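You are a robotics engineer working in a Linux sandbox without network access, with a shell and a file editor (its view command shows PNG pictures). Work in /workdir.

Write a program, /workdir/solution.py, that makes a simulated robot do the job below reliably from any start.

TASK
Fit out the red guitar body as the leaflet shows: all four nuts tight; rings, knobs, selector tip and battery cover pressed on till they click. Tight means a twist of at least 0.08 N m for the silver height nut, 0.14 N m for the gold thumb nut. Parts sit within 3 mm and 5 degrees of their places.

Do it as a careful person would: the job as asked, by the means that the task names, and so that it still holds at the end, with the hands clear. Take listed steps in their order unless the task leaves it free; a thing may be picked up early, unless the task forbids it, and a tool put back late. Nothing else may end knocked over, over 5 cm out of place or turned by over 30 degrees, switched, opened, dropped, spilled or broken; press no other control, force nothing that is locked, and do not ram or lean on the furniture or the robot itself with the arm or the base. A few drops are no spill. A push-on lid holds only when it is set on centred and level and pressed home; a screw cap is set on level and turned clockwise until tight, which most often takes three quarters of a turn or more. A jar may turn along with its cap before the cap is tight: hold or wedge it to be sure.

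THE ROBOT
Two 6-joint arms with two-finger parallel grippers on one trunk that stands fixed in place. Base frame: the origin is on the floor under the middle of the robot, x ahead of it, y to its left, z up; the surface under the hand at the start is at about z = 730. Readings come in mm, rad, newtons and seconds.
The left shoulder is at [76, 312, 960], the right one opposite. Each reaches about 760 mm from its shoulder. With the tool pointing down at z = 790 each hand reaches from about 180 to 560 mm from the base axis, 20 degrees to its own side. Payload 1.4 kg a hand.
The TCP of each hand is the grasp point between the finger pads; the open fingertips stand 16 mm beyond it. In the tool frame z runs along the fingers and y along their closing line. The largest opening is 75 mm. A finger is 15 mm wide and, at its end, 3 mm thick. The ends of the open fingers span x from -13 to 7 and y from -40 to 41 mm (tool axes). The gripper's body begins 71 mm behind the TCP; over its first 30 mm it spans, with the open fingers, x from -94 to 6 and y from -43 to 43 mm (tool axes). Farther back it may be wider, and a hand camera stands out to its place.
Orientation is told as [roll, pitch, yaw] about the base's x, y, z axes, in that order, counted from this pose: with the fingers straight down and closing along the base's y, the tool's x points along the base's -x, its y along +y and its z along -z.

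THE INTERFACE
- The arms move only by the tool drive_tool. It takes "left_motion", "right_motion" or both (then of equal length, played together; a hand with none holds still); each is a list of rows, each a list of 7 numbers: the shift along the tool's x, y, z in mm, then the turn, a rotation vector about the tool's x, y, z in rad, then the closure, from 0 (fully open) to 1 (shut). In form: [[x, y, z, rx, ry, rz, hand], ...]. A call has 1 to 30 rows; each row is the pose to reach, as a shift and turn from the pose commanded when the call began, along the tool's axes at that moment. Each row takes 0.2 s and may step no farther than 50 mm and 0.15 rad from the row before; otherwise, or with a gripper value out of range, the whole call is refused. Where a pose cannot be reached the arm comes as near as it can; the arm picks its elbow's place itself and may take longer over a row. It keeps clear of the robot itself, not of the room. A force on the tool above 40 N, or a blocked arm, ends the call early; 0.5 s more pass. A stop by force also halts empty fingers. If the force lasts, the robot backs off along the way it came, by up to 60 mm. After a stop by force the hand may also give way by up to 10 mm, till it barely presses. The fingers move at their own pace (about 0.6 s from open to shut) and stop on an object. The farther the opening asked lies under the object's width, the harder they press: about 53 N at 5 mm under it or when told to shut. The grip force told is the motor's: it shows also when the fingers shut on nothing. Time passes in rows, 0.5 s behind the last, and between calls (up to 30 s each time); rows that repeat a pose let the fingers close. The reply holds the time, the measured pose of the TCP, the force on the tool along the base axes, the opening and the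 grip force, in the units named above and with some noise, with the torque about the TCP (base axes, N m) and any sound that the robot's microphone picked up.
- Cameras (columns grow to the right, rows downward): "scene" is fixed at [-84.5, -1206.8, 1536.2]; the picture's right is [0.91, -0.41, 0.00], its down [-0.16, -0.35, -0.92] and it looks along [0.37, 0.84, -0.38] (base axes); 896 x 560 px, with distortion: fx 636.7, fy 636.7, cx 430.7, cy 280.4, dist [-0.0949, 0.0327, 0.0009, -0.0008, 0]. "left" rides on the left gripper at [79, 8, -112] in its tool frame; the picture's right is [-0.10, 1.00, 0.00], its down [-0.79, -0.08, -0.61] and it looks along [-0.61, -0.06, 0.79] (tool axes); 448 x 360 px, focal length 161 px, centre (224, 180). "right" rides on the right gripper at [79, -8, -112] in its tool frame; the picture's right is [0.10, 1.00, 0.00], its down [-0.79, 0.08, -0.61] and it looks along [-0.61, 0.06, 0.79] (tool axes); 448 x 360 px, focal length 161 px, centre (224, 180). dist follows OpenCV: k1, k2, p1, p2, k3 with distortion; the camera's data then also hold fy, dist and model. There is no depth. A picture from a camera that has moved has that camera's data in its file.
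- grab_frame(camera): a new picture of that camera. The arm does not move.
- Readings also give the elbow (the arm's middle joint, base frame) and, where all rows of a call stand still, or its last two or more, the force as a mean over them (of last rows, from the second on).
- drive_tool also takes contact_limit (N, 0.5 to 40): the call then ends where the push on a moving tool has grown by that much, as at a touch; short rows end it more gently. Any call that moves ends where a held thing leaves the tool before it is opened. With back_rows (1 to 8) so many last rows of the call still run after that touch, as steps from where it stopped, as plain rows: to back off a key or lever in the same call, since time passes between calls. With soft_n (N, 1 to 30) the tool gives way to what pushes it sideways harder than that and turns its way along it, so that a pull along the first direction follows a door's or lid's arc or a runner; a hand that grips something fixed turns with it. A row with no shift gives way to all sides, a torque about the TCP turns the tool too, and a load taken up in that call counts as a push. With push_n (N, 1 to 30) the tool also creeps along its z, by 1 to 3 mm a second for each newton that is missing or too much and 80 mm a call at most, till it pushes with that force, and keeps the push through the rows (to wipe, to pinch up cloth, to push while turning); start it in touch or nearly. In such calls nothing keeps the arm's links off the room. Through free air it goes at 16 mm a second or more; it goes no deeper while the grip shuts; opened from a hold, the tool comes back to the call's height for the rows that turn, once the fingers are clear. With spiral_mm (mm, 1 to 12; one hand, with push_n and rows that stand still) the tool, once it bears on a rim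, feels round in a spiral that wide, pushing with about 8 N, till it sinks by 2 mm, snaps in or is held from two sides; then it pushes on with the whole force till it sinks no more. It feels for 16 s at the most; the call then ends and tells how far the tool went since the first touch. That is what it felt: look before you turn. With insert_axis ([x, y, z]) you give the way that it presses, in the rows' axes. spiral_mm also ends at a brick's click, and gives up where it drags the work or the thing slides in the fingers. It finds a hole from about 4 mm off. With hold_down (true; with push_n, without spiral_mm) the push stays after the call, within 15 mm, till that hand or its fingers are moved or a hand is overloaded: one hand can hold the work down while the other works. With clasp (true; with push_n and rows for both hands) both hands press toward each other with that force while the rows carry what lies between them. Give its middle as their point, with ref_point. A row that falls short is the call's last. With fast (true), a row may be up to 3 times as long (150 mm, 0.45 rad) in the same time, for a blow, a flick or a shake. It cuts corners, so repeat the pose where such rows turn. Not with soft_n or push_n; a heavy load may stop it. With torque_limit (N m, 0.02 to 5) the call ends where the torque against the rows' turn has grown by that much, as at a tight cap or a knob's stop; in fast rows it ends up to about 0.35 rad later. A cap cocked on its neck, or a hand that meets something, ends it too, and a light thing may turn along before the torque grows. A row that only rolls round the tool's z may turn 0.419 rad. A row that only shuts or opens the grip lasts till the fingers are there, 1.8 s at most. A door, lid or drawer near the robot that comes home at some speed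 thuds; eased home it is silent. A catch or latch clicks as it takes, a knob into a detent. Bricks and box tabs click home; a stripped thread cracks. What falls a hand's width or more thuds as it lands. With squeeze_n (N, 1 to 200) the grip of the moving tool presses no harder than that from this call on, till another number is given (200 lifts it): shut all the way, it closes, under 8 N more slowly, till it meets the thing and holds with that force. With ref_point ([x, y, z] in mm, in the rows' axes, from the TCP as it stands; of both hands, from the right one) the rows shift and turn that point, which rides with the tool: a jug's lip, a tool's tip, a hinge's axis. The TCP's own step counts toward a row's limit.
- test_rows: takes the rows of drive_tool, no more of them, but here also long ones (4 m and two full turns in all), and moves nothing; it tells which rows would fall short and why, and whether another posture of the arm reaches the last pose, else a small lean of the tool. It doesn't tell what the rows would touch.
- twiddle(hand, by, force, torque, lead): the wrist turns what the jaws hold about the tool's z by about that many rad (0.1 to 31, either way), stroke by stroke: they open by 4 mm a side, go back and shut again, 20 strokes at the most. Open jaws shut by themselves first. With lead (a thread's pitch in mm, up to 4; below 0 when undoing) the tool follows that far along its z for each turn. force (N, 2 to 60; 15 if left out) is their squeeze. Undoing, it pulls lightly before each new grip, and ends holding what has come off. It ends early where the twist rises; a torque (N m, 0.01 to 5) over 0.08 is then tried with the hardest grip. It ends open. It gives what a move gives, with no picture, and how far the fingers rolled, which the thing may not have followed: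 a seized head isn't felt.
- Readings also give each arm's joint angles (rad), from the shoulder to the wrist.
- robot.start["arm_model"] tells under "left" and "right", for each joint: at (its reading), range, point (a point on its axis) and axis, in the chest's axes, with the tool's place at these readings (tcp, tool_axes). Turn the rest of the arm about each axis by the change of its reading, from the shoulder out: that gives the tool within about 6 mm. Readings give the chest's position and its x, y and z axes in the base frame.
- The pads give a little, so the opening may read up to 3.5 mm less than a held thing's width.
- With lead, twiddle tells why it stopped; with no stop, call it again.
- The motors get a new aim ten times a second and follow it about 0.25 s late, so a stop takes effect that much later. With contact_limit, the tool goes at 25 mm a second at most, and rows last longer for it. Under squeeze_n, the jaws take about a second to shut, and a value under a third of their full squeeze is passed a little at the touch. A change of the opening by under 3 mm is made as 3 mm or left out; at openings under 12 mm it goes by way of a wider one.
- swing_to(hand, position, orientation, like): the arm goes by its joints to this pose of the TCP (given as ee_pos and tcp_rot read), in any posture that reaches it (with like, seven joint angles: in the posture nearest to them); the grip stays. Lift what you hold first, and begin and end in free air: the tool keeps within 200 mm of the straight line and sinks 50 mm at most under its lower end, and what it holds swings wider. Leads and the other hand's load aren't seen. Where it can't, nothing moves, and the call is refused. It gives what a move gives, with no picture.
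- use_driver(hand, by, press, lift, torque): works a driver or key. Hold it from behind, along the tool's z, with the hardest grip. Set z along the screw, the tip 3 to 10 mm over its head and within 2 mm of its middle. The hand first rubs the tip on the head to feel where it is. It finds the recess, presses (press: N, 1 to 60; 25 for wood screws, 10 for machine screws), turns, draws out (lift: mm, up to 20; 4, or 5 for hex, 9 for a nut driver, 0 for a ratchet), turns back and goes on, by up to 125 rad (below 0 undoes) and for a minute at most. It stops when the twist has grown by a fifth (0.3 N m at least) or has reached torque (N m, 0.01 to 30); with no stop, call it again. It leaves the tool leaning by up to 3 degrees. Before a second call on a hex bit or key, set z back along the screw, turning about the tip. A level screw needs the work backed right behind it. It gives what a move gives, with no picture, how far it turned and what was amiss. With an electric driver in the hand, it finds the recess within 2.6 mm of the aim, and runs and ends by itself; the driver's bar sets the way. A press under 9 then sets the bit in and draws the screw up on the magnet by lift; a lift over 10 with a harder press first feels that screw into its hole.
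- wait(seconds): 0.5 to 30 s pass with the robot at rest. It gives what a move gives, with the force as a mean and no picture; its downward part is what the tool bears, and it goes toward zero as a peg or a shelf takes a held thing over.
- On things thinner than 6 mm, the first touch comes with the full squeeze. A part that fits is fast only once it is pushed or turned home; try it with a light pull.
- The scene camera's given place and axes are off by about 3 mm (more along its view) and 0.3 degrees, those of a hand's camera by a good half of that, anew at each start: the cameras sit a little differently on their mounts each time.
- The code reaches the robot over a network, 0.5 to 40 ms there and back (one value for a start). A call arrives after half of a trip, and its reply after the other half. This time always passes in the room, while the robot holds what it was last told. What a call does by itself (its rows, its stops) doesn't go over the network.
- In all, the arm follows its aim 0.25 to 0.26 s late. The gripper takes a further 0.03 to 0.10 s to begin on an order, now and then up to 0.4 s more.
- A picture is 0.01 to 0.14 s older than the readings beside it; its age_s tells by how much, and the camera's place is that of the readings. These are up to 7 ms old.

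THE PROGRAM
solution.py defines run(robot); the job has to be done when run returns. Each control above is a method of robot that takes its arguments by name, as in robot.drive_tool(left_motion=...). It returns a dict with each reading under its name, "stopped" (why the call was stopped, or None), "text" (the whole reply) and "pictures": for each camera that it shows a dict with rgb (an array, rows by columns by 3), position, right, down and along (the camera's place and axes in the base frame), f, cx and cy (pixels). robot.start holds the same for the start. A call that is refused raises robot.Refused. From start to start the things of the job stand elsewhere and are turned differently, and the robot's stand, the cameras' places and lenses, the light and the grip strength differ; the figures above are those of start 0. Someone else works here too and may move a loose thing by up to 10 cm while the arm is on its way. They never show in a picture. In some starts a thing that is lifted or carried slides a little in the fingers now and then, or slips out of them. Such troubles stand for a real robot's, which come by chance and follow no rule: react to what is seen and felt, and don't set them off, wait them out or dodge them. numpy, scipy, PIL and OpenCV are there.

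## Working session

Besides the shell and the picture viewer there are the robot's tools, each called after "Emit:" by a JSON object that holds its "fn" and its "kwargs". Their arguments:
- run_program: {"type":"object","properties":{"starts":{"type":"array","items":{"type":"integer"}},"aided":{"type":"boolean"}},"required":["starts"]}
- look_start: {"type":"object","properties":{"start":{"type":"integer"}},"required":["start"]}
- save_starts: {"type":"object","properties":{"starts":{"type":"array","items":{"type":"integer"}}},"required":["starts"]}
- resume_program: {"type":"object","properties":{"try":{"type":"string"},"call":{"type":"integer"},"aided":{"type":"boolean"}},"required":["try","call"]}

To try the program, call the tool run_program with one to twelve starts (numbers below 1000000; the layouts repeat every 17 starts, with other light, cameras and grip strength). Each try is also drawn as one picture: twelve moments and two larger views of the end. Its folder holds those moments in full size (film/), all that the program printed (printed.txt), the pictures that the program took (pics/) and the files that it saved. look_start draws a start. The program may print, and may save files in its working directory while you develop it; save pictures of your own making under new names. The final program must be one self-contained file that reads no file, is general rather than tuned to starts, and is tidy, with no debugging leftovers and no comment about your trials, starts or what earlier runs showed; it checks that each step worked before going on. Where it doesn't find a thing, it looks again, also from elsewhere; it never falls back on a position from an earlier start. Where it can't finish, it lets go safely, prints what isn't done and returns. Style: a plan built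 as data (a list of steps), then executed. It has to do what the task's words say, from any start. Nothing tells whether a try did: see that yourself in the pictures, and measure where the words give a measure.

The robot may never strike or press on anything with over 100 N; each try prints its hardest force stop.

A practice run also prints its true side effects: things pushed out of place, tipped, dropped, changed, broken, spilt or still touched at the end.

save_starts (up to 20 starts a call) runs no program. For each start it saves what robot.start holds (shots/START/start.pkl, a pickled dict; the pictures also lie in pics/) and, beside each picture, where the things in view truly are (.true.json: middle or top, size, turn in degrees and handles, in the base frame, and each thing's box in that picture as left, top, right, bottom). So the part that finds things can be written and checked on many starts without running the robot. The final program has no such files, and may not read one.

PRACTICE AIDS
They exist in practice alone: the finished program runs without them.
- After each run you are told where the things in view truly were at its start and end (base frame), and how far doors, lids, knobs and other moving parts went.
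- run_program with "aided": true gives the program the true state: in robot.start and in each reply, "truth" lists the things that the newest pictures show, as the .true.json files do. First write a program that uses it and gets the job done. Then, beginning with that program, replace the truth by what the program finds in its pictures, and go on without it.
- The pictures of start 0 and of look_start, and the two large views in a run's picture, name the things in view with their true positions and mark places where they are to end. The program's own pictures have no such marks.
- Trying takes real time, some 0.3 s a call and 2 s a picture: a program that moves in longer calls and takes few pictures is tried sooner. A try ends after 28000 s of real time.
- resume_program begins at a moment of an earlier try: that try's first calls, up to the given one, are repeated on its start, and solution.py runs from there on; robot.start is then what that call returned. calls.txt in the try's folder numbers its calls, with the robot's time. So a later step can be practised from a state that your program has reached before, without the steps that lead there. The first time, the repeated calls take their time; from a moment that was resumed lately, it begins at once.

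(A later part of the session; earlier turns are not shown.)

```bash
cd /workdir && cat dev/25_kinds.py dev/55_plan.py
```

```text
# ---------------------------------------------------------------- the parts and the ways to hold them

FULL_OPENING = 75.0
ROUND = 24  # so many turns about its axis stand for all those of a round part
PAD = np.array([[7, 16], [-7, 16], [-22, -10], [7, -10]], float)  # a finger's inner face (x, z)
LEANS = 48  # steps of the fingers' direction about the closing line
SIGHTS = unit(np.array([rot(2.4 * i * Z) @ [np.sqrt(1 - z * z), 0, z] for i, z in enumerate(np.linspace(-1, 1, 200))]))


def hand_points():
    """Points on the hand, how each moves with the opening and with the camera's side, and which are the fingertips'."""
    finger = [(x, y, 16, 1) for x in (-7.5, -2.5, 2.5, 7) for y in (0, 2.5)]
    finger += [(x, y, z, 1) for back, outer, z in ((-10.5, 3.4, 11), (-13.5, 4, 6), (-17, 4.6, 0), (-22, 5.2, -7))
               for x in (back, 7) for y in (0, outer)]
    finger += [(x, y, z, 0) for back, outer, z in ((-36, 10, -21), (-50, 15, -35), (-92, 20, -50), (-92, 25, -64))
               for x, y in ((back, 0), (back, outer / 2), (back / 2, outer * 0.7), (8, 0), (8, outer))]
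    points = [(x, side * y, z, side / 2, 0, tip) for x, y, z, tip in finger for side in (-1, 1)]
    body = [(x, -66) for x in (-94, -70, -45, -20, 8)] + [(-94, -101), (8, -101)]
    points += [(x, y, z, 0, 0, 0) for x, z in body for y in np.linspace(-44, 44, 6)]
    camera = ((58, -108), (72, -98), (88, -104), (100, -120))
    points += [(x, y, z, 0, 1, 0) for x, z in camera for y in (-15, 0, 15)]
    points += [(-44 + x, y, z, 0, 0, 0) for z in (-150, -230) for x, y in circle(36, n=6)]
    points = np.array(points, float)
    return points[:, :3], points[:, 3:4] * Y, points[:, 4:5] * Y, points[:, 5].astype(int)


HAND, HAND_OPENS, HAND_CAMERA, HAND_TIP = hand_points()


def hand_at(width, camera_y=0.0):
    return HAND + HAND_CAMERA * camera_y + HAND_OPENS * np.asarray(width, float)[..., None, None]


@dataclass(eq=False)
class Pinch:
    """Two opposite sides of a part: the middle between them, the closing line, the width,
    and half of the line along which the pads should touch."""
    centre: tuple
    axis: np.ndarray
    width: float
    line: np.ndarray
    cost: float = 0.0
    final: bool = True  # whether the part can be fitted in this hold


@dataclass(eq=False)
class Kind:
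    name: str
    shape: Shape
    pinches: list
    turns: int = 2  # how many turns about its z leave it the same
    two_sided: bool = False  # the same upside down
    topple: float = 0.0  # the slant (rad) from which it is sure to fall upright
    lies: tuple = (Z,)  # which of its axes may point up where it is found
    rests: tuple = (Z,)  # and which when it is set down
    count: int = 1
    gold: float = None  # the height over which it is gold, if its colour tells how it lies

    def __post_init__(self):
        self.corners = self.shape.corners()
        self.skin, self.facing = self.shape.skin(300)
        self.area = np.maximum(self.facing @ unit(np.ones(3)), 0).sum()
        self.round = self.turns == ROUND
        self.radius = np.linalg.norm(self.corners[:, :2], axis=1).max()
        self.girth = self.corners[:, :2].max(0).min()
        self.bottom, self.top = self.corners[:, 2].min(), self.corners[:, 2].max()
        alike = [rot(2 * np.pi * i / self.turns * Z) for i in range(self.turns)]
        self.alike = np.array([frame(R=R) for R in alike + [R @ rot(np.pi * Y) for R in alike if self.two_sided]])
        spins = np.linspace(0, 2 * np.pi / ROUND, 4, endpoint=False) if self.round else [0]
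        self.placings = np.vstack([frame(R=rot(spin * Z)) @ self.alike for spin in spins])

    def edge_sights(self):
        """For each way to look at the part, which of its edge samples it does not hide itself."""
        e = self.shape.edges
        return np.array([~self.shape.blocks(e[:, :3] + 0.7 * (e[:, 6:9] + e[:, 9:12]), 170 * way) for way in SIGHTS])

    def edge_length(self):
        return np.mean([self.shape.seen_from(170 * way)[:, 13].sum() for way in SIGHTS[::10]])

    def nearest(self, pose, other):
        """Of the poses that leave the part lying as it does, the one nearest to the other."""
        best = min(pose @ self.alike, key=lambda T: apart(T, other))
        return frame(pose[:3, 3], turn_onto(other[:3, 2], best[:3, 2]) @ other[:3, :3]) if self.round else best

    def pad_spots(self, pinch, R):
        """Where on the pads a pinch may lie, the best place for each height, with the length that they touch."""
        spots = np.array([[x, 0, z] for x in np.arange(-8, 14.0) for z in np.arange(0, 25.0)])
        across = cross(pinch.axis, unit(pinch.line))
        touch = np.linspace(-1, 1, 15)[:, None] * pinch.line + np.array([-2, 0, 2])[:, None, None] * across
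        edges = np.roll(PAD, -1, 0) - PAD
        inward = unit(np.c_[-edges[:, 1], edges[:, 0]])
        on_pad = (touch @ R + spots[:, None, None])[..., ::2] @ inward.T - (PAD * inward).sum(1)
        lengths = np.clip(on_pad.min(-1) + 0.5, 0, 1).mean(-1) * 2 * np.linalg.norm(pinch.line)
        held = np.minimum(0.7 * lengths.min(1) + 0.3 * lengths.mean(1), 12) - 0.03 * np.abs(spots[:, 0] - 1)
        best = set()
        for up in self.lies:
            either_way = self.two_sided or self.round and not up[2]
            if abs(up @ pinch.axis) < 0.5 and abs(up @ R[:, 2]) > 0.3 and (either_way or up @ R[:, 2] < 0):
                levels = (spots @ (up @ R) / max(1, self.top / 5)).round()
                best |= {np.where(levels == level, held, 0).argmax() for level in np.unique(levels[held > 2.5])}
        return [(spots[i], held[i]) for i in sorted(best)]

    def grasps(self):
        """The tool's poses in the part's frame, and for each its pinch, its lean and its cost."""
        poses, rows = [], []
        for (i, pinch), lean in itertools.product(enumerate(self.pinches), range(LEANS)):
            along = rot(2 * np.pi * lean / LEANS * pinch.axis) @ (-Z if abs(pinch.axis[2]) < 0.5 else X)
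            R = np.c_[cross(pinch.axis, along), pinch.axis, along]
            for spot, held in self.pad_spots(pinch, R):
                T = frame(pinch.centre - R @ spot, R)
                if self.shape.gap(apply(T, hand_at(pinch.width + 2) + np.arange(-3, 3)[:, None, None] * Z)).min() > 0:
                    poses.append(T)
                    rows.append((i, lean, pinch.cost + 8 / held, pinch.width, pinch.final))
        pinch, lean, cost, width, final = np.array(rows).T
        return SimpleNamespace(poses=np.array(poses), pinch=pinch.astype(int), lean=lean.astype(int),
                               cost=cost, width=width, final=final > 0)

    def toppled(self):
        """For each slant, and each grasp of the part held so aslant, the like grasp of the upright part."""
        g, steps, found = self.grasps, round(self.topple * LEANS / (2 * np.pi)), {}
        for step, j in itertools.product(range(-steps, steps + 1), range(len(g.cost))):
            R = rot(2 * np.pi * step / LEANS * g.poses[j, :3, 1])
            place = resting(self, R, self.bottom * Z) @ g.poses[j, :, 3]
            like = (g.pinch == g.pinch[j]) & (g.lean == (g.lean[j] + step) % LEANS)
            far = np.where(like, np.abs(g.poses[:, 2, 3] - place[2]), np.inf)
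            found.setdefault(step, []).append(far.argmin() if like.any() else j)
        return found


def resting(kind, R, spot):
    """The pose in which a part that is turned so stands on a spot."""
    return frame(spot - (kind.corners @ R.T)[:, 2].min() * Z, R)


def wall_pinches(centre, axis, width, reach):
    along = cross(Z, axis)
    return [Pinch(centre * axis + s * along, side * axis, width, 4 * Z, 1, final=False)
            for s in (-reach, 0, reach) for side in (-1, 1)]


SIDES = (Z, X, -X)
PICKUP_PINCHES = [Pinch((0, 0, 3), X, 38, 10 * Z), Pinch((0, 0, 0), Y, 70, 12 * Z, 3),
                  Pinch((0, 0, 0), Z, 26, 12 * X, 1, final=False)]
TAILPIECE = Kind("tailpiece", bar_shape(18, 102, 6.5, 41, 3.8),
                 [Pinch((0, y, 0), X, 18, 6.5 * Z, abs(y) / 15, final=abs(y) < 30) for y in (0, -22, 22, -44, 44)]
                 + [Pinch((0, 0, 0), Z, 13, 9 * X, 1, final=False)], lies=SIDES + (-Z,), rests=SIDES)
HEIGHT_NUT = Kind("height nut", nut_shape(9.9, 4, 2.7),
                  [Pinch((0, 0, 0), Y, 20, 4 * Z), Pinch((0, 0, 0), Z, 8, 8 * X, 1, final=False)],
                  ROUND, True, 0.55, lies=(Z, X), rests=(Z, X), count=2)
BRIDGE = Kind("bridge", bar_shape(14, 92, 5, 37, 3.3),
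              [Pinch((0, y, 0), X, 14, 5 * Z, abs(y) / 15, final=abs(y) < 30) for y in (0, -20, 20, -40, 40)]
              + [Pinch((0, 0, 0), Z, 10, 7 * X, 1, final=False)], lies=SIDES + (-Z,), rests=SIDES)
THUMB_NUT = Kind("thumb nut", nut_shape(10.4, 6, 3.3),
                 [Pinch((0, 0, 0), Y, 21, 6 * Z), Pinch((0, 0, 0), Z, 12, 8 * X, 1, final=False)],
                 ROUND, True, 0.55, lies=(Z, X), rests=(Z, X), count=2, gold=-np.inf)
SILVER_PICKUP, BLACK_PICKUP = (Kind(colour + " pickup", pickup_shape(), PICKUP_PINCHES, topple=0.4,
                                    lies=SIDES + (-Z,), rests=SIDES) for colour in ("silver", "black"))
RING = Kind("ring", ring_shape(),
            [Pinch((0, 0, 0), X, 52, 4 * Z), *wall_pinches(41, Y, 10, 9), *wall_pinches(22.9, X, 6.2, 24)], count=2)
BATTERY = Kind("battery", battery_shape(),
               [Pinch((0, 0, 0), Y, 26, 8.5 * Z), Pinch((0, 0, 0), X, 48, 8.5 * Z, 1),
                Pinch((0, 0, 0), Z, 17, 12 * Y, 1, final=False)], topple=0.4, lies=(Z, Y, -Y, -Z), rests=(Z, Y, -Y))
SELECTOR = Kind("selector", selector_shape(),
                [Pinch((0, 0, 0.4), Y, 15, 4.1 * Z), Pinch((0, 0, 12), Y, 3.6, 7 * Z, 2.5),
                 Pinch((0, 0, -4.4), Y, 32, 4 * Z, 3, final=False)], ROUND, lies=(Z, np.array([0.897, 0, 0.442])))
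PLATE = Kind("control plate", plate_shape(),
             [Pinch((x, 0, -0.3), Y, 30, 8 * X, abs(x) / 15, final=not x) for x in (0, -SHAFT_X, SHAFT_X)]
             + [Pinch((SHAFT_X, 0, 9), rot(turn * Z) @ X, 5.4, 5 * Z, 2, final=False) for turn in np.arange(8) * np.pi / 4],
             lies=(Z, Y, -Y), topple=0.3)
COVER = Kind("battery cover", cover_shape(),
             [Pinch((0, 0, 4), Y, 11.2, 5 * Z), Pinch((0, 0, 4), X, 33, 5 * Z, 0.5)], topple=0.4)
TIP = Kind("selector tip", tip_shape(), [Pinch((0, 0, -1.5), Y, 12, 7.5 * Z)], ROUND, topple=0.27,
           lies=(Z, X), rests=(Z, X))
KNOB = Kind("knob", knob_shape(), [Pinch((0, 0, -1), Y, 21, 7 * Z), Pinch((0, 0, 0), Z, 17, 8 * X, 1, final=False)],
            ROUND, topple=0.4, lies=(Z, X, -Z), rests=(Z, X), count=2, gold=8.3)
KINDS = [TAILPIECE, HEIGHT_NUT, BRIDGE, THUMB_NUT, SILVER_PICKUP, BLACK_PICKUP, RING, BATTERY, SELECTOR, PLATE,
         COVER, TIP, KNOB]


@dataclass(eq=False)
class Part:
    kind: Kind
    pose: np.ndarray
    seen_at: float = np.inf  # from how far its pose was found
    fitted: bool = False
    seat: np.ndarray = None  # where a fitted part would be without any play
    turned: float = 0.0  # how far a nut has been turned on its post
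    twists: list = field(default_factory=list)  # what was read while it turned freely

    @property
    def place(self):
        return self.pose[:3, 3]

    @property
    def upright(self):
        return (abs(self.pose[2, 2]) if self.kind.two_sided else self.pose[2, 2]) > 0.9995


# ---------------------------------------------------------------- planning grasps

PEGS = [(-180, 10), (-145, -120), (2, -97), (88, -114)]
STANDS = [(247, -45, 16, 0), (322, -50, 8, 0)]  # x, y, radius, top
STOPS = [(330, 0), (350, 120), (350, -120), (400, 230), (400, -230), (430, 340), (430, -340)]  # in the base frame
NEAREST = 295.0  # nothing is set down nearer to the robot than this
MOVE_COST = 5.0
LEAST_ROOM = 4.5  # how far each finger has to stand off a part before it closes
GRAZE = 1.5  # how far a grasp may eat into the margins if there is no better one
NUT_ROOM = 6.0  # how far each finger stands off a nut between strokes


class Ground:
    """The height of whatever the hand must keep off, as a map, and the tool poses that have failed."""

    CELL, CORNER, SIZE = 1.5, np.array([-690.0, -480.0]), (920, 560)

    def __init__(self, parts, failed=()):
        self.failed = failed
        self.map = np.full(self.SIZE[::-1], TABLE_Z - BODY_Z, np.float32)
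        self.add(BOARD, BOARD_Z - BODY_Z)
        self.add(OUTLINE, 0)
        for body in (body for hollow in HOLLOWS for body in hollow.solids):
            self.add(body.corners[:, :2], body.corners[:, 2].min(), np.minimum)
        self.add_parts(part for part in parts if part.fitted)
        self.bearing = cv2.erode(self.map, np.ones((3, 3), np.uint8))
        self.add_parts(part for part in parts if not part.fitted)
        for body in POSTS.solids:
            self.add(body.corners[:, :2], body.corners[:, 2].max())
        for x, y, r, top in [(x, y, 8, -12) for x, y in PEGS] + STANDS:
            self.add(circle(r, x, y), top)
        for y in range(LEAFLET_Y - 10, 300, 5):
            self.add(rectangle(2 * LEAFLET_X, 200, 0, y + 100), (y - LEAFLET_Y) * LEAFLET_SLOPE)
        self.maps = np.array([cv2.dilate(self.map, cv2.getStructuringElement(cv2.MORPH_ELLIPSE, (n, n))) + margin
                              for n, margin in ((5, 1.5), (3, 0.8), (13, 4.0), (7, 0.8))])

    def cells(self, xy):
        return np.clip(((xy - self.CORNER) / self.CELL).round(), 0, np.subtract(self.SIZE, 1)).astype(np.int32)

    def add(self, points, top, merge=np.maximum):
        cells = cv2.convexHull(self.cells(points))[:, 0]
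        (i, j), (k, m) = cells.min(0), cells.max(0) + 1
        window = self.map[j:m, i:k]
        inside = cv2.fillPoly(np.zeros(window.shape, np.uint8), [cells - [i, j]], 1) > 0
        window[inside] = merge(window[inside], top)

    def add_parts(self, parts):
        for part in parts:
            for body in part.kind.shape.solids:
                points = apply(part.pose, body.corners)
                self.add(points[:, :2], points[:, 2].max())

    def height(self, xy):
        cells = self.cells(xy)
        return self.map[cells[..., 1], cells[..., 0]]

    def floor(self, xy):
        """The height that surely bears a thing at these places."""
        cells = self.cells(xy)
        return self.bearing[cells[..., 1], cells[..., 0]]

    def clearance(self, geometry, poses, width):
        """How far each pose of a hand that is open so wide stays above everything: with scant and with ample margins."""
        points = hand_at(width, geometry.mount[1, 3]) @ poses[:, :3, :3].transpose(0, 2, 1) + poses[:, None, :3, 3]
        i, j = self.cells(points[..., :2]).transpose(2, 0, 1)
        return np.array([(points[..., 2] - self.maps[HAND_TIP + ample, j, i]).min(1) for ample in (0, 2)])

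    def opening(self, geometry, tool, width):
        """The widest useful opening round a part for which there is room."""
        widths = np.minimum(width + 2 * np.linspace(LEAST_ROOM, 9, 4), FULL_OPENING)
        above = np.minimum(self.clearance(geometry, np.array([tool] * len(widths)), widths)[0], 0)
        return widths[np.minimum.accumulate(above) >= above[0] - 0.3].max()

    def rests(self, kind, body):
        """Poses in which a part could be set down on the board, clear of other things and near the robot."""
        room = cv2.distanceTransform((self.map == BOARD_Z - BODY_Z).astype(np.uint8), cv2.DIST_L2, 3) * self.CELL
        xy = np.stack(np.meshgrid(*[np.arange(0, n, 4) for n in self.SIZE]), -1).reshape(-1, 2) * self.CELL + self.CORNER
        ahead = apply(body, at_height(xy, 0))[:, :2]
        worth = np.where(ahead[:, 0] > NEAREST, 4 * np.minimum(room[::4, ::4].ravel(), kind.radius + 30), -np.inf)
        for i in {(worth - np.linalg.norm(ahead - anchor, axis=1)).argmax() for anchor in STOPS}:
            for up in kind.rests:
                for yaw in np.arange(1 if kind.round and up[2] else 8) * np.pi / (8 if up[2] else 4):
                    pose = resting(kind, rot(yaw * Z) @ turn_onto(up, Z), np.r_[xy[i], BOARD_Z - BODY_Z])
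                    cells = self.cells(apply(pose, kind.shape.edges[:, :3])[:, :2])
                    if room[cells[:, 1], cells[:, 0]].min() > 6:
                        yield pose


def pose_costs(hand, ground, poses, width, drop=0.0, graze=GRAZE, spare=0.06, room=LEAST_ROOM, cant_limit=0.6):
    """What speaks against each tool pose (inf if it can't be taken), and how much higher it has to stay."""
    shape, T = poses.shape[:-2], poses.reshape(-1, 4, 4)
    width = np.broadcast_to(width, shape).ravel()
    cost, lift = np.full(len(T), np.inf), np.zeros(len(T))
    cant, tilt = np.abs(T[:, 2, 1]), np.arccos(np.clip(-T[:, 2, 2], -1, 1))
    i = np.flatnonzero((cant < cant_limit) & (tilt < 1.25))
    q = np.array([hand.geometry.rough_joints(frame(z * Z) @ T[i]) for z in (0, 30)])
    slack = hand.chain.room(q).min(0)
    i, elbow, slack = i[slack > spare], q[0, slack > spare, 2], slack[slack > spare]
    openings = (width[i], np.minimum(width[i] + 2 * room, FULL_OPENING))
    scant, ample = np.min([ground.clearance(hand.geometry, T[i], w) for w in openings], 0)
    lift[i] = np.clip(-scant, 0, drop)
    short = np.maximum(-scant - drop, 0)
    total = 0.06 / np.minimum(slack, 0.3) + 1.5 * tilt[i] ** 2 + 6 * cant[i] ** 2 + 0.3 * lift[i] + 1.5 * short
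    total += 0.3 / (elbow - 0.3) ** 2  # a straight arm is hard to steer finely
    total += 0.3 / (1 + np.maximum(scant, 0)) + 0.4 * np.clip(-ample - lift[i], 0, 4)
    for F in ground.failed:
        turned = (1 - np.abs(T[i, :3, 1] @ F[:3, 1])) / 0.1 + (1 - T[i, :3, 2] @ F[:3, 2]) / 0.03
        total += 2.5 * np.exp(-((T[i, :3, 3] - F[:3, 3]) ** 2).sum(1) / 20 ** 2 - turned)
    cost[i] = np.where(short <= graze, total, np.inf)
    return cost.reshape(shape), lift.reshape(shape)


def squared(kind, pose):
    """The same pose, but a round part is spun so that its y lies level."""
    if not kind.round or abs(pose[2, 2]) > 0.9999:
        return pose
    y = unit(cross(Z, pose[:3, 2]))
    return frame(pose[:3, 3], np.c_[cross(y, pose[:3, 2]), y, pose[:3, 2]])


def grasp_costs(hands, ground, kind, pose, **limits):
    """The cost of each hand's each grasp of a part at this pose, and the tool's pose for it."""
    g = kind.grasps
    T = (squared(kind, pose) @ kind.alike)[:, None] @ g.poses
    cost = np.array([pose_costs(hand, ground, T, g.width, **limits)[0] for hand in hands])
    return cost.min(1), T[cost.argmin(1), np.arange(len(g.cost))]


@dataclass
class Move:
    """One pick and place: the hand, the tool's pose at the part, the width of the hold, and where the part goes."""
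    hand: "Hand"
    tool: np.ndarray
    width: float
    target: np.ndarray
    final: bool


def plan_move(hands, ground, part, step, goal, taker=None, move_cost=MOVE_COST):
    """The first move of the cheapest way to bring a part to its goal, with stops on the board if need be."""
    kind, g = part.kind, part.kind.grasps
    take, tools = grasp_costs(hands, ground, kind, part.pose)
    take = take + g.cost + [[0 if taker in (None, hand) else 2] for hand in hands]
    leaning = np.arccos(np.clip(np.abs(g.poses[:, 2, 2]) if kind.two_sided else -g.poses[:, 2, 2], -1, 1))
    there = grasp_costs(hands, ground, kind, goal, drop=step.drop, graze=0.2)[0]
    onward = np.where(g.final, 1.5 * there + g.cost + (18 if step.clicks else 9) * leaning ** 2, np.inf)
    ways = [(take + onward + (0 if part.upright else np.inf), None)]
    stops = []
    if np.isfinite(take.min()) and ways[0][0].min() > move_cost + 3:
        for pose in ground.rests(kind, hands[0].geometry.body):
            cost = grasp_costs(hands, ground, kind, pose)[0]
            aslant = np.min([cost[:, like] + 0.4 * abs(slant) for slant, like in kind.toppled.items()], 0)
            stops.append((pose, cost + g.cost, aslant if pose[2, 2] > 0.9 else cost + 3))
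        between = np.full_like(onward, np.inf)
        for _ in range(4 if stops else 0):
            totals = np.array([put + (again + (np.minimum(onward, between) if pose[2, 2] > 0.9 else between)).min()
                               for pose, again, put in stops]) + move_cost
            between = totals.min(0)
            ways.append((take + between, totals.argmin(0)))
    cost, which = min(ways, key=lambda way: way[0].min())
    say(f"    plan {cost.min():.1f} take {take.min():.1f} onward {onward.min():.1f} stops {len(stops)}")
    if not np.isfinite(cost.min()):
        return None
    h, j = np.unravel_index(cost.argmin(), cost.shape)
    return Move(hands[h], tools[h, j], g.width[j], goal if which is None else stops[which[h, j]][0], which is None)


def plan_stroke(hands, ground, nut):
    """The hand, the tool's first pose and the angle of the best stroke that turns a nut clockwise."""
    g, best = nut.kind.grasps, (np.inf, None)
    tools = (nut.seat @ nut.kind.alike[:ROUND])[::-1, None] @ g.poses
    for hand in hands:
        worst = cost = pose_costs(hand, ground, tools, g.width, graze=0.2, spare=0.08, room=NUT_ROOM)[0]
        for steps in range(1, ROUND // 2 + 1):
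            worst = np.maximum(worst, np.roll(cost, -steps, 0))
            total = worst + 1.5 * g.cost + 12 / steps
            if total.min() < best[0]:
                best = (total.min(), (hand, tools[np.unravel_index(total.argmin(), total.shape)], 2 * np.pi * steps / ROUND))
    return best[1]


def top_of(part, side=np.zeros(3)):
    """A point on a part's top face, as near to its middle (shifted to this side) as may be."""
    points, normals = apply(part.pose, part.kind.skin), unit(part.kind.facing) @ part.pose[2, :3]
    points = points[normals > normals.max() - 0.1]
    points = points[part.kind.shape.gap(apply(inv(part.pose), points + 6 * Z)) > 3]
    far = np.linalg.norm((points - part.place - side)[:, :2], axis=1)
    first = points[(far - 0.5 * points[:, 2]).argmin()]
    return points[np.linalg.norm(points - first, axis=1) < 6].mean(0)


def plan_touch(hands, ground, point, shift=np.zeros(3)):
    """The cost, the hand and the tool's pose with which shut fingers best touch a point and follow it by a shift."""
    best, tips = (np.inf, None, None), np.array([[-7.5, 0, 16], [0, 0, 16], [7, 0, 16]])
    for hand in hands:
        axis, tools = unit(cross(point - hand.shoulder, Z)), []
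        for lean, aside, yaw in itertools.product(np.arange(0, 1.1, 0.17), (-0.5, 0, 0.5), np.arange(16) * np.pi / 8):
            R = rot(lean * rot(aside * Z) @ axis) @ rot(yaw * Z) @ DOWN
            tools.append(frame(point - R @ tips[(tips @ R[2] + [0.5, 0, 0.5]).argmin()], R))
        cost = np.max([pose_costs(hand, ground, frame(shift * share + Z) @ np.array(tools), 0.0, room=0, cant_limit=0.9)[0]
                       for share in ((0, 0.25, 0.5, 0.75, 1) if shift.any() else (0,))], 0)
        best = min(best, (cost.min(), hand, tools[cost.argmin()]), key=lambda entry: entry[0])
    return best


def plan_slide(hands, ground, part):
    """The shift by which a part that can't be taken where it lies is best slid over the bench, or None."""
    best, point, skin = (np.inf, None), top_of(part), apply(part.pose, part.kind.skin)
    heights = cv2.erode(ground.map, np.ones((3, 3), np.uint8))
    for length, heading in itertools.product((6, 11, 20, 40, 70, 150), np.arange(12) * np.pi / 6):
        shift = length * rot(heading * Z) @ X
        swept, end = skin + np.linspace(0, 1, 12)[1:, None, None] * shift, part.place + shift
        brink = min((end[:2] - TABLE.min(0)).min(), (TABLE.max(0) - end[:2]).min())
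        if brink > 12 and (heights[tuple(ground.cells(swept[..., :2]).T[::-1])].T < swept[..., 2] + 2).all():
            take = (grasp_costs(hands, ground, part.kind, frame(shift) @ part.pose)[0] + part.kind.grasps.cost).min()
            cost = min(take, 10 + min(np.linalg.norm(end - hand.shoulder) for hand in hands) / 15) + length / 60
            cost += 40 / brink
            if cost < best[0]:
                cost += plan_touch(hands, ground, point, shift)[0]
                best = min(best, (cost, shift), key=lambda entry: entry[0])
    return best[1]
```

```bash
cd /workdir && cat dev/40_arm.py dev/50_body.py dev/80_job.py
```

```text
# ---------------------------------------------------------------- the arms

JOINTS = [0, 1, 3, 4, 5, 6]  # the readings of the six real joints
STIFFNESS = np.array([80, 80, 80, 10, 10, 10.0])  # N m per rad
FRICTION = np.array([0.51, 0.97, 0.23, 0.12, 0.13, 0.13])  # N m in each joint without a load
LOAD_FRICTION = np.array([0, 0.133, 0.197, 0.06, 0.21, 0])  # and the share of its load that adds to it
DROOP = np.array([0, 0.028, 0.07, 0, 0, 0])  # the share of its load that a motor does not make up for
FLEX = np.array([0, 0.06, 0.043, 0.083, 0.083, 0])  # how far a link bends for each rad that its joint trails
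HAND_BALLS = np.array([[87, 0, -116, 34], [-40, 0, -62, 86], [-15, 0, -7, 52], [-53, 0, -163, 44.0]])  # middle, radius
TRUNK_CORNER = (154.0, 846.0)  # x and z of the edge of the block that the arms stand on


def read_pose(reply, side):
    roll, pitch, yaw = reply[side + "_tcp_rot"]
    return frame(reply[side + "_ee_pos"], rot(yaw * Z) @ rot(pitch * Y) @ rot(roll * X) @ DOWN)


class Chain:
    """The kinematics of one arm: a turning shoulder, three joints in one plane, and a wrist."""

    def __init__(self, start, side):
        model = start["arm_model"][side]
        self.low, self.high = np.array(model["range"])[JOINTS].T
        self.points = np.array(model["point"])[JOINTS] + start["chest position"]
        self.axes = unit(np.array(model["axis"])[JOINTS])
        self.tool = frame(np.add(model["tcp"], start["chest position"]), np.array(model["tool_axes"]).T)
        self.tool, axes, self.points = self.links(-np.array(model["at"])[JOINTS])
        self.axes, self.tool[:3, :3] = axes.round(), self.tool[:3, :3].round()
        self.mirror, self.shoulder = -self.axes[0, 2], self.points[0]
        self.points[:, 1] = self.shoulder[1]
        self.points[4] = self.points[5] = self.points[3] + Z * (self.points[4, 2] - self.points[3, 2])
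        self.wrist = apply(inv(self.tool), self.points[4]) * [1, 0, 1]
        self.tool[:3, 3] = self.points[4] - self.tool[:3, :3] @ self.wrist

    def links(self, q):
        """The tool's pose, and each joint's axis and place."""
        R, t, axes, points = np.eye(3), np.zeros(3), [], []
        for axis, point, turn in zip(self.axes, self.points, q):
            axes.append(R @ axis)
            points.append(R @ point + t)
            R = R @ rot(axis * turn)
            t = points[-1] - R @ point
        return frame(t, R) @ self.tool, np.array(axes), np.array(points)

    def forward(self, q):
        return self.links(q)[0]

    def jacobian(self, q, origin=None):
        T, axes, points = self.links(q)
        return np.vstack([cross(axes, (T[:3, 3] if origin is None else origin) - points).T, axes.T])

    def inverse(self, T):
        """The joint angles for one pose or many; NaN where it is too far or too near."""
        offset, upper, fore, hand = np.diff(self.points[:5], axis=0)
        wrist = T[..., :3, :3] @ self.wrist + T[..., :3, 3] - self.shoulder
        azimuth = np.arctan2(wrist[..., 1], wrist[..., 0])
        c, s = np.cos(azimuth)[..., None], np.sin(azimuth)[..., None]
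        out, side, up = c * T[..., 0, :3] + s * T[..., 1, :3], c * T[..., 1, :3] - s * T[..., 0, :3], T[..., 2, :3]
        pitch = np.arctan2(out[..., 2], up[..., 2]) % (2 * np.pi)
        swing = np.arccos(np.clip(-self.mirror * side[..., 2], -1, 1))
        u = np.cos(pitch)[..., None] * out - np.sin(pitch)[..., None] * up
        roll = self.mirror * np.arctan2(u[..., 1], u[..., 0])
        r = np.hypot(wrist[..., 0], wrist[..., 1]) - offset[0] - hand[2] * np.sin(pitch)
        z = wrist[..., 2] - offset[2] - hand[2] * np.cos(pitch)
        a, b = np.linalg.norm(upper), np.linalg.norm(fore)
        cosine = (r * r + z * z - a * a - b * b) / (2 * a * b)
        bend = np.arccos(np.where(np.abs(cosine) <= 1, cosine, np.nan))
        lift = np.arctan2(r, z) - np.arctan2(b * np.sin(bend), a + b * np.cos(bend))
        elbow = bend - np.arctan2(fore[0], fore[2])
        return np.stack([-self.mirror * azimuth, lift, elbow, pitch - lift - elbow, swing, roll], -1)

    def room(self, q):
        """How far (rad) these angles stay from the joints' limits and from a straight elbow."""
        low = np.maximum(self.low, [-1.3, -9, 0.55, -9, 0.5, -9])
        high = np.minimum(self.high, [1.3, 9, 9, 9, 2.6, 9])
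        return np.nan_to_num(np.minimum(q - low, high - q), nan=-1).min(-1)

    def clear(self, T):
        """How far the hand at each pose stays from the trunk, and its camera from the shoulder."""
        balls = HAND_BALLS[:, :3] @ np.swapaxes(T[..., :3, :3], -1, -2) + T[..., None, :3, 3]
        trunk = np.linalg.norm(np.maximum(balls[..., ::2] - TRUNK_CORNER, 0), axis=-1) - HAND_BALLS[:, 3]
        return np.minimum(trunk.min(-1), np.linalg.norm(balls[..., 0, :2] - self.shoulder[:2], axis=-1) - 95)

    def friction(self, q):
        """How far each joint trails its command while it moves."""
        return (FRICTION + LOAD_FRICTION * np.abs(self.gravity(q))) / STIFFNESS

    def gravity(self, q):
        """Roughly the weight's torque (N m) about each joint."""
        T, axes, points = self.links(q)
        masses = [(1.3, points[2], 2), (1.0, points[3], 3), (0.9, apply(T, [-44, 0, -125]), 6)]
        return sum(-0.00981 * m * cross(axes, p - points)[:, 2] * (np.arange(6) < n) for m, p, n in masses)


def camera_pose(picture):
    axes = np.c_[picture["right"], picture["down"], picture["along"]]
    return frame(picture["position"], rot(rotvec(axes)))


class Geometry:
    """Where a hand and its camera truly are over the guitar body, given what the motors read.

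    The unknowns are the pose of the robot's base, each joint's offset and sag, the first
    joint's play and the tool's seat. They are learnt from sightings of the body and the board.
    """

    SPREAD = np.r_[0.01, [0.03] * 2, [0.05] * 3, 0.002, 0.002, 0.008, 0.01, 0.1, [0.3] * 3, [0.002] * 3]
    USUAL = np.r_[np.zeros(6), 0.001, 0, 0.01, 0.02, -0.5, np.zeros(6)]
    BASE_SPREAD = np.array([30, 30, 3, 0.01, 0.01, 0.1])

    def __init__(self, start, side):
        self.chain = Chain(start, side)
        self.mount = inv(read_pose(start, side)) @ camera_pose(start["pictures"][side])
        self.mount[:3, 3] = 79, 7.7 * self.chain.mirror, -112.4
        self.reset(frame([0, 0, BODY_Z]))

    def reset(self, body):
        """Start anew from a rough pose of the body in the base frame."""
        self.body, self.errors, self.lessons = body, self.USUAL, 0
        self.cov = np.diag(np.r_[self.BASE_SPREAD, self.SPREAD] ** 2)
        self.loosen(0)

    def loosen(self, shift):
        """Sum up the sightings so far, and allow that the board has been pushed about so far since."""
        self.cov[:6, :6] += spread([shift, shift, 0], [0, 0, shift / 400])
        self.prior, self.sightings = (self.body, self.errors, np.linalg.inv(self.cov)), []

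    def basis(self, q, lag):
        return np.c_[np.eye(6), np.diag(self.chain.gravity(q))[:, 1:5], np.eye(6)[:, 0] * lag]

    def true_joints(self, q, lag):
        return q - FLEX * lag + self.basis(q, lag) @ self.errors[:11]

    def seat(self):
        return frame(self.errors[11:14], rot(self.errors[14:]))

    def tool(self, q, lag=0.0):
        return inv(self.body) @ self.chain.forward(self.true_joints(q, lag)) @ self.seat()

    def rough_joints(self, goals):
        """About the readings for each of these tool poses; NaN where the arm can't take it."""
        T = self.body @ goals
        return np.where(self.chain.clear(T)[..., None] > 8, self.chain.inverse(T) - self.errors[:6], np.nan)

    def joints(self, goal):
        """The readings at which the tool is truly at the goal."""
        q = self.chain.inverse(self.body @ goal @ inv(self.seat()))
        return q - self.basis(q - self.errors[:6], 0.0) @ self.errors[:11] if np.isfinite(q).all() else q

    def slope(self, q, lag, origin):
        """How the unknowns shift and turn a frame at this origin that rides with the hand."""
        basis, T = self.basis(q, lag), self.tool(q, lag)
        back = np.kron(np.eye(2), self.body[:3, :3].T)
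        joints = back @ self.chain.jacobian(self.true_joints(q, lag), apply(self.body, origin))
        seat = carry(T[:3, 3], origin) @ np.kron(np.eye(2), T[:3, :3])
        wobble = joints * [8e-4, 8e-4, 8e-4, 2e-3, 2e-3, 2e-3]
        return np.c_[-carry(np.zeros(3), origin) @ back, joints @ basis, seat], wobble @ wobble.T + spread(0.2, 5e-4)

    def doubt(self, q, lag, origin=np.zeros(3)):
        """The covariance of where the hand's camera sees a frame at the origin."""
        J, noise = self.slope(q, lag, origin)
        return J @ self.cov @ J.T + noise

    def learn(self, q, lag, camera, result, play):
        """Take in a fit of marks that have this play to a picture that was taken to be from this camera pose."""
        noise = self.slope(q, lag, np.zeros(3))[1] + play
        weight = result.information @ np.linalg.inv(np.eye(6) + noise @ result.information)
        self.sightings.append((q, lag, inv(camera) @ result.pose, weight))
        self.lessons += 1
        for _ in range(2):
            body, errors, A = self.prior
            b = A @ np.r_[twist_to(self.body, body), errors - self.errors]
            for q, lag, seen, weight in self.sightings:
                miss = twist_to(np.eye(4), self.tool(q, lag) @ self.mount @ seen)
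                J = self.slope(q, lag, np.zeros(3))[0]
                weight = weight / max(1, miss @ weight @ miss / 12) ** 0.5
                A, b = A + J.T @ weight @ J, b - J.T @ weight @ miss
            self.cov = np.linalg.inv(A)
            step = self.cov @ b
            self.body, self.errors = nudge(self.body, step[:6]), self.errors + step[6:]

    def fit_mount(self, pictures, width):
        """Find the camera's place on the hand from the outline of the open fingers."""
        pieces = [(shape.outline_only(), T) for shape, T in hand_pieces(width)[:2]]
        views = [View(picture, self.mount) for picture in pictures]
        result = fit(views, pieces, np.eye(4), spread(1.7, 0.002), (7, 5, 3, 2))
        if result.score > 0.5:
            self.mount = inv(result.pose) @ self.mount


# ---------------------------------------------------------------- finding the guitar body


def spot_body(view):
    """The pose of the red body's outline in a picture, in the frame of the camera's pose."""
    cell, half = 4.0, 52
    rgb = view.pixels
    red = np.where((rgb[..., 0] > 1.7 * rgb[..., 1:].max(2)) & (rgb[..., 0] > 45), 1, -1).astype(np.float32)
    xs, ys = np.meshgrid(np.arange(50, 1000, cell), np.arange(-550, 550, cell))
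    ground = np.stack([xs, ys, np.full_like(xs, BODY_Z)], -1)
    plan = sample(red, view.project(ground)[0]) * view.shows(ground.reshape(-1, 3)).reshape(xs.shape)
    best = (0, None)
    for yaw in np.arange(72) * np.pi / 36:
        outline = (OUTLINE @ rot(yaw * Z)[:2, :2].T / cell + half).round().astype(np.int32)
        stencil = cv2.polylines(np.zeros((2 * half + 1,) * 2, np.float32), [outline], True, -1, 9)
        match = cv2.matchTemplate(plan.astype(np.float32), cv2.fillPoly(stencil, [outline], 1), cv2.TM_CCORR)
        _, score, _, (i, j) = cv2.minMaxLoc(match)
        if score / np.abs(stencil).sum() > best[0]:
            best = (score / np.abs(stencil).sum(), frame(ground[j + half, i + half], rot(yaw * Z)))
    return best[1] if best[0] > 0.3 else None


def learn_from(hand, view, marks, screens=FIXTURES, expected=np.eye(4), play=0.0):
    """Fit marks to a picture, let the arm learn from it, and put the view and the hand into the marks' frame.

    Gives the marks' pose, or None if they were not made out; they are then taken to be as expected.
    """
    geometry, found = hand.geometry, None

    def fitted(stride, reaches, n=1):
        cov = geometry.doubt(hand.q, hand.lag) + play + spread([stride, stride, 0], [0, 0, stride / 300])
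        steps = set(stride * np.arange(-n, n + 1))
        shifts = itertools.product(steps, steps, {-stride, 0, stride})
        starts = [frame([x, y, 0], rot(turn / 170 * Z)) @ expected for x, y, turn in shifts]
        return max((fit([view], marks, T, cov, reaches, expected, screens) for T in starts), key=lambda r: r.found)

    result = fitted(0 if geometry.lessons else 12, (8, 6, 4, 3, 2) if geometry.lessons < 6 else (5, 3, 2))
    if geometry.lessons and result.score < 0.5 and result.amount > 60:
        wider = fitted(7, (5, 3, 2), 2)
        say(f"    wider {result.score:.2f} {wider.score:.2f} {wider.pose[:3, 3]}")
        if wider.score > result.score + 0.2:
            result = wider
            geometry.loosen(4)
    note(tag="marks", score=result.score, amount=result.amount, pose=result.pose, play=np.ndim(play))
    if result.score > 0.5 and result.amount > (20 if geometry.lessons else 90):
        geometry.learn(hand.q, hand.lag, view.pose, result, 6 * play)
        change = hand.pose @ inv(view.tool)
        view.move(change)
        cov = geometry.doubt(hand.q, hand.lag) + play
        found = fit([view], marks, change @ result.pose, cov, (3, 2), expected, screens).pose
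    hand.bias = inv(expected if found is None else found)
    view.move(hand.bias)
    return found


def find_body(hand, marks):
    """Look for the body from one place after another, until its pockets are made out."""
    geometry = hand.geometry
    for x, y, distance in ((510, 0, 330), (510, 0, 260), (500, 150, 330), (500, -150, 330), (400, 0, 380), (620, 0, 380)):
        geometry.reset(frame([0, 0, BODY_Z]))
        goal = hand.reachable_gaze(np.array([x, y, 0.0]), distance, 0.3)
        if goal is None:
            continue
        hand.travel(goal, 4)
        view = hand.look()
        view.move(geometry.body)
        body = spot_body(view)
        if body is not None:
            geometry.reset(body)
            hand.travel(hand.reachable_gaze(np.array([-20.0, 0, 0]), 240, 0.3), 4)
            if learn_from(hand, hand.look(), marks) is not None:
                return
    raise Trouble("the guitar body was not found")


# ---------------------------------------------------------------- the job


@dataclass(eq=False)
class Step:
    """One part of the leaflet, and how it goes on."""
    number: int  # of the leaflet's picture
    kind: Kind
    seat: tuple  # the part's middle when it is home
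    entry: float  # how far over its seat, or its first thread, it meets the rim
    drop: float = 0.0  # how far over its seat it may be let go
    thread: float = 0.0  # how far it is screwed down
    twist: float = 0.0  # and with how many N m at least
    clicks: float = 0.0  # the most force (N) with which it is pressed till it clicks
    on: Kind = None  # the fitted part that it goes onto and is lined up with
    covers: str = None  # the pocket that it hides

    def goal(self, base=None):
        """Where the part goes in; on a base, it follows that one's play."""
        pose = frame(np.add(self.seat, self.thread * Z))
        return pose if base is None else base.pose @ inv(base.seat) @ pose


PLAN = [
    Step(2, HEIGHT_NUT, (BRIDGE_X, BRIDGE_Y, 6), 14.5, drop=2, thread=5, twist=0.08),
    Step(2, HEIGHT_NUT, (BRIDGE_X, -BRIDGE_Y, 6), 14.5, drop=2, thread=5, twist=0.08),
    Step(2, TAILPIECE, (TAIL_X, 0, 9), 22.5, drop=6),
    Step(3, BRIDGE, (BRIDGE_X, 0, 15), 11.5, drop=4),
    Step(3, THUMB_NUT, (TAIL_X, TAIL_Y, 22), 3.2, thread=6, twist=0.14),
    Step(3, THUMB_NUT, (TAIL_X, -TAIL_Y, 22), 3.2, thread=6, twist=0.14),
    Step(4, SILVER_PICKUP, (PICKUP_X[0], 0, -1), 14, drop=6, covers="silver pickup"),
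    Step(4, BLACK_PICKUP, (PICKUP_X[1], 0, -1), 14, drop=6, covers="black pickup"),
    Step(5, RING, (PICKUP_X[0], 0, 4), 11.6, clicks=32, on=SILVER_PICKUP),
    Step(5, RING, (PICKUP_X[1], 0, 4), 11.6, clicks=32, on=BLACK_PICKUP),
    Step(6, BATTERY, (*BATTERY_AT, -14), 22.5, drop=16),
    Step(6, SELECTOR, (*SELECTOR_AT, 5), 16, drop=5, covers="selector"),
    Step(6, PLATE, (*PLATE_AT, 2), 14.5, drop=5, covers="plate"),
    Step(7, COVER, (BATTERY_AT[0] + 0.3, BATTERY_AT[1] + 0.7, 5), 4, clicks=26, covers="battery"),
    Step(7, TIP, (*SELECTOR_AT, 23.5), 11.5, clicks=26, on=SELECTOR),
    Step(7, KNOB, (PLATE_AT[0] + SHAFT_X, PLATE_AT[1], 15), 12, clicks=32, on=PLATE),
    Step(7, KNOB, (PLATE_AT[0] - SHAFT_X, PLATE_AT[1], 15), 12, clicks=32, on=PLATE),
]
TRIES = 5


def do_step(bench, step):
    """Carry one step out, with new tries after troubles."""
    part = None
    for tries_left in reversed(range(TRIES)):
        try:
            if part not in bench.parts:
                part = bench.place(step)
            bench.make_sure(part, step)
            if step.thread:
                bench.tighten(part, step)
            bench.loosen(0.7)
            return
        except Trouble as trouble:
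            say(f"  TROUBLE {trouble} | {last_stop()}")
            with contextlib.suppress(Trouble):
                bench.recover()
            if not tries_left:
                raise Trouble(f"at step {step.number} of the leaflet, {trouble}") from trouble


def run(robot):
    bench, left = Bench(robot), list(PLAN)
    try:
        bench.start_up()
        say(known_parts(bench))
        while left:
            do_step(bench, left[0])
            del left[0]
    except Trouble as trouble:
        print(f"Stopped: {trouble}.")
    for hand in sorted(bench.hands, key=lambda hand: hand is not bench.busy):
        with contextlib.suppress(Trouble):
            hand.travel(PARKED)
    print("Not done: " + ", ".join(step.kind.name for step in left) if left else "The guitar is fitted out.")
```

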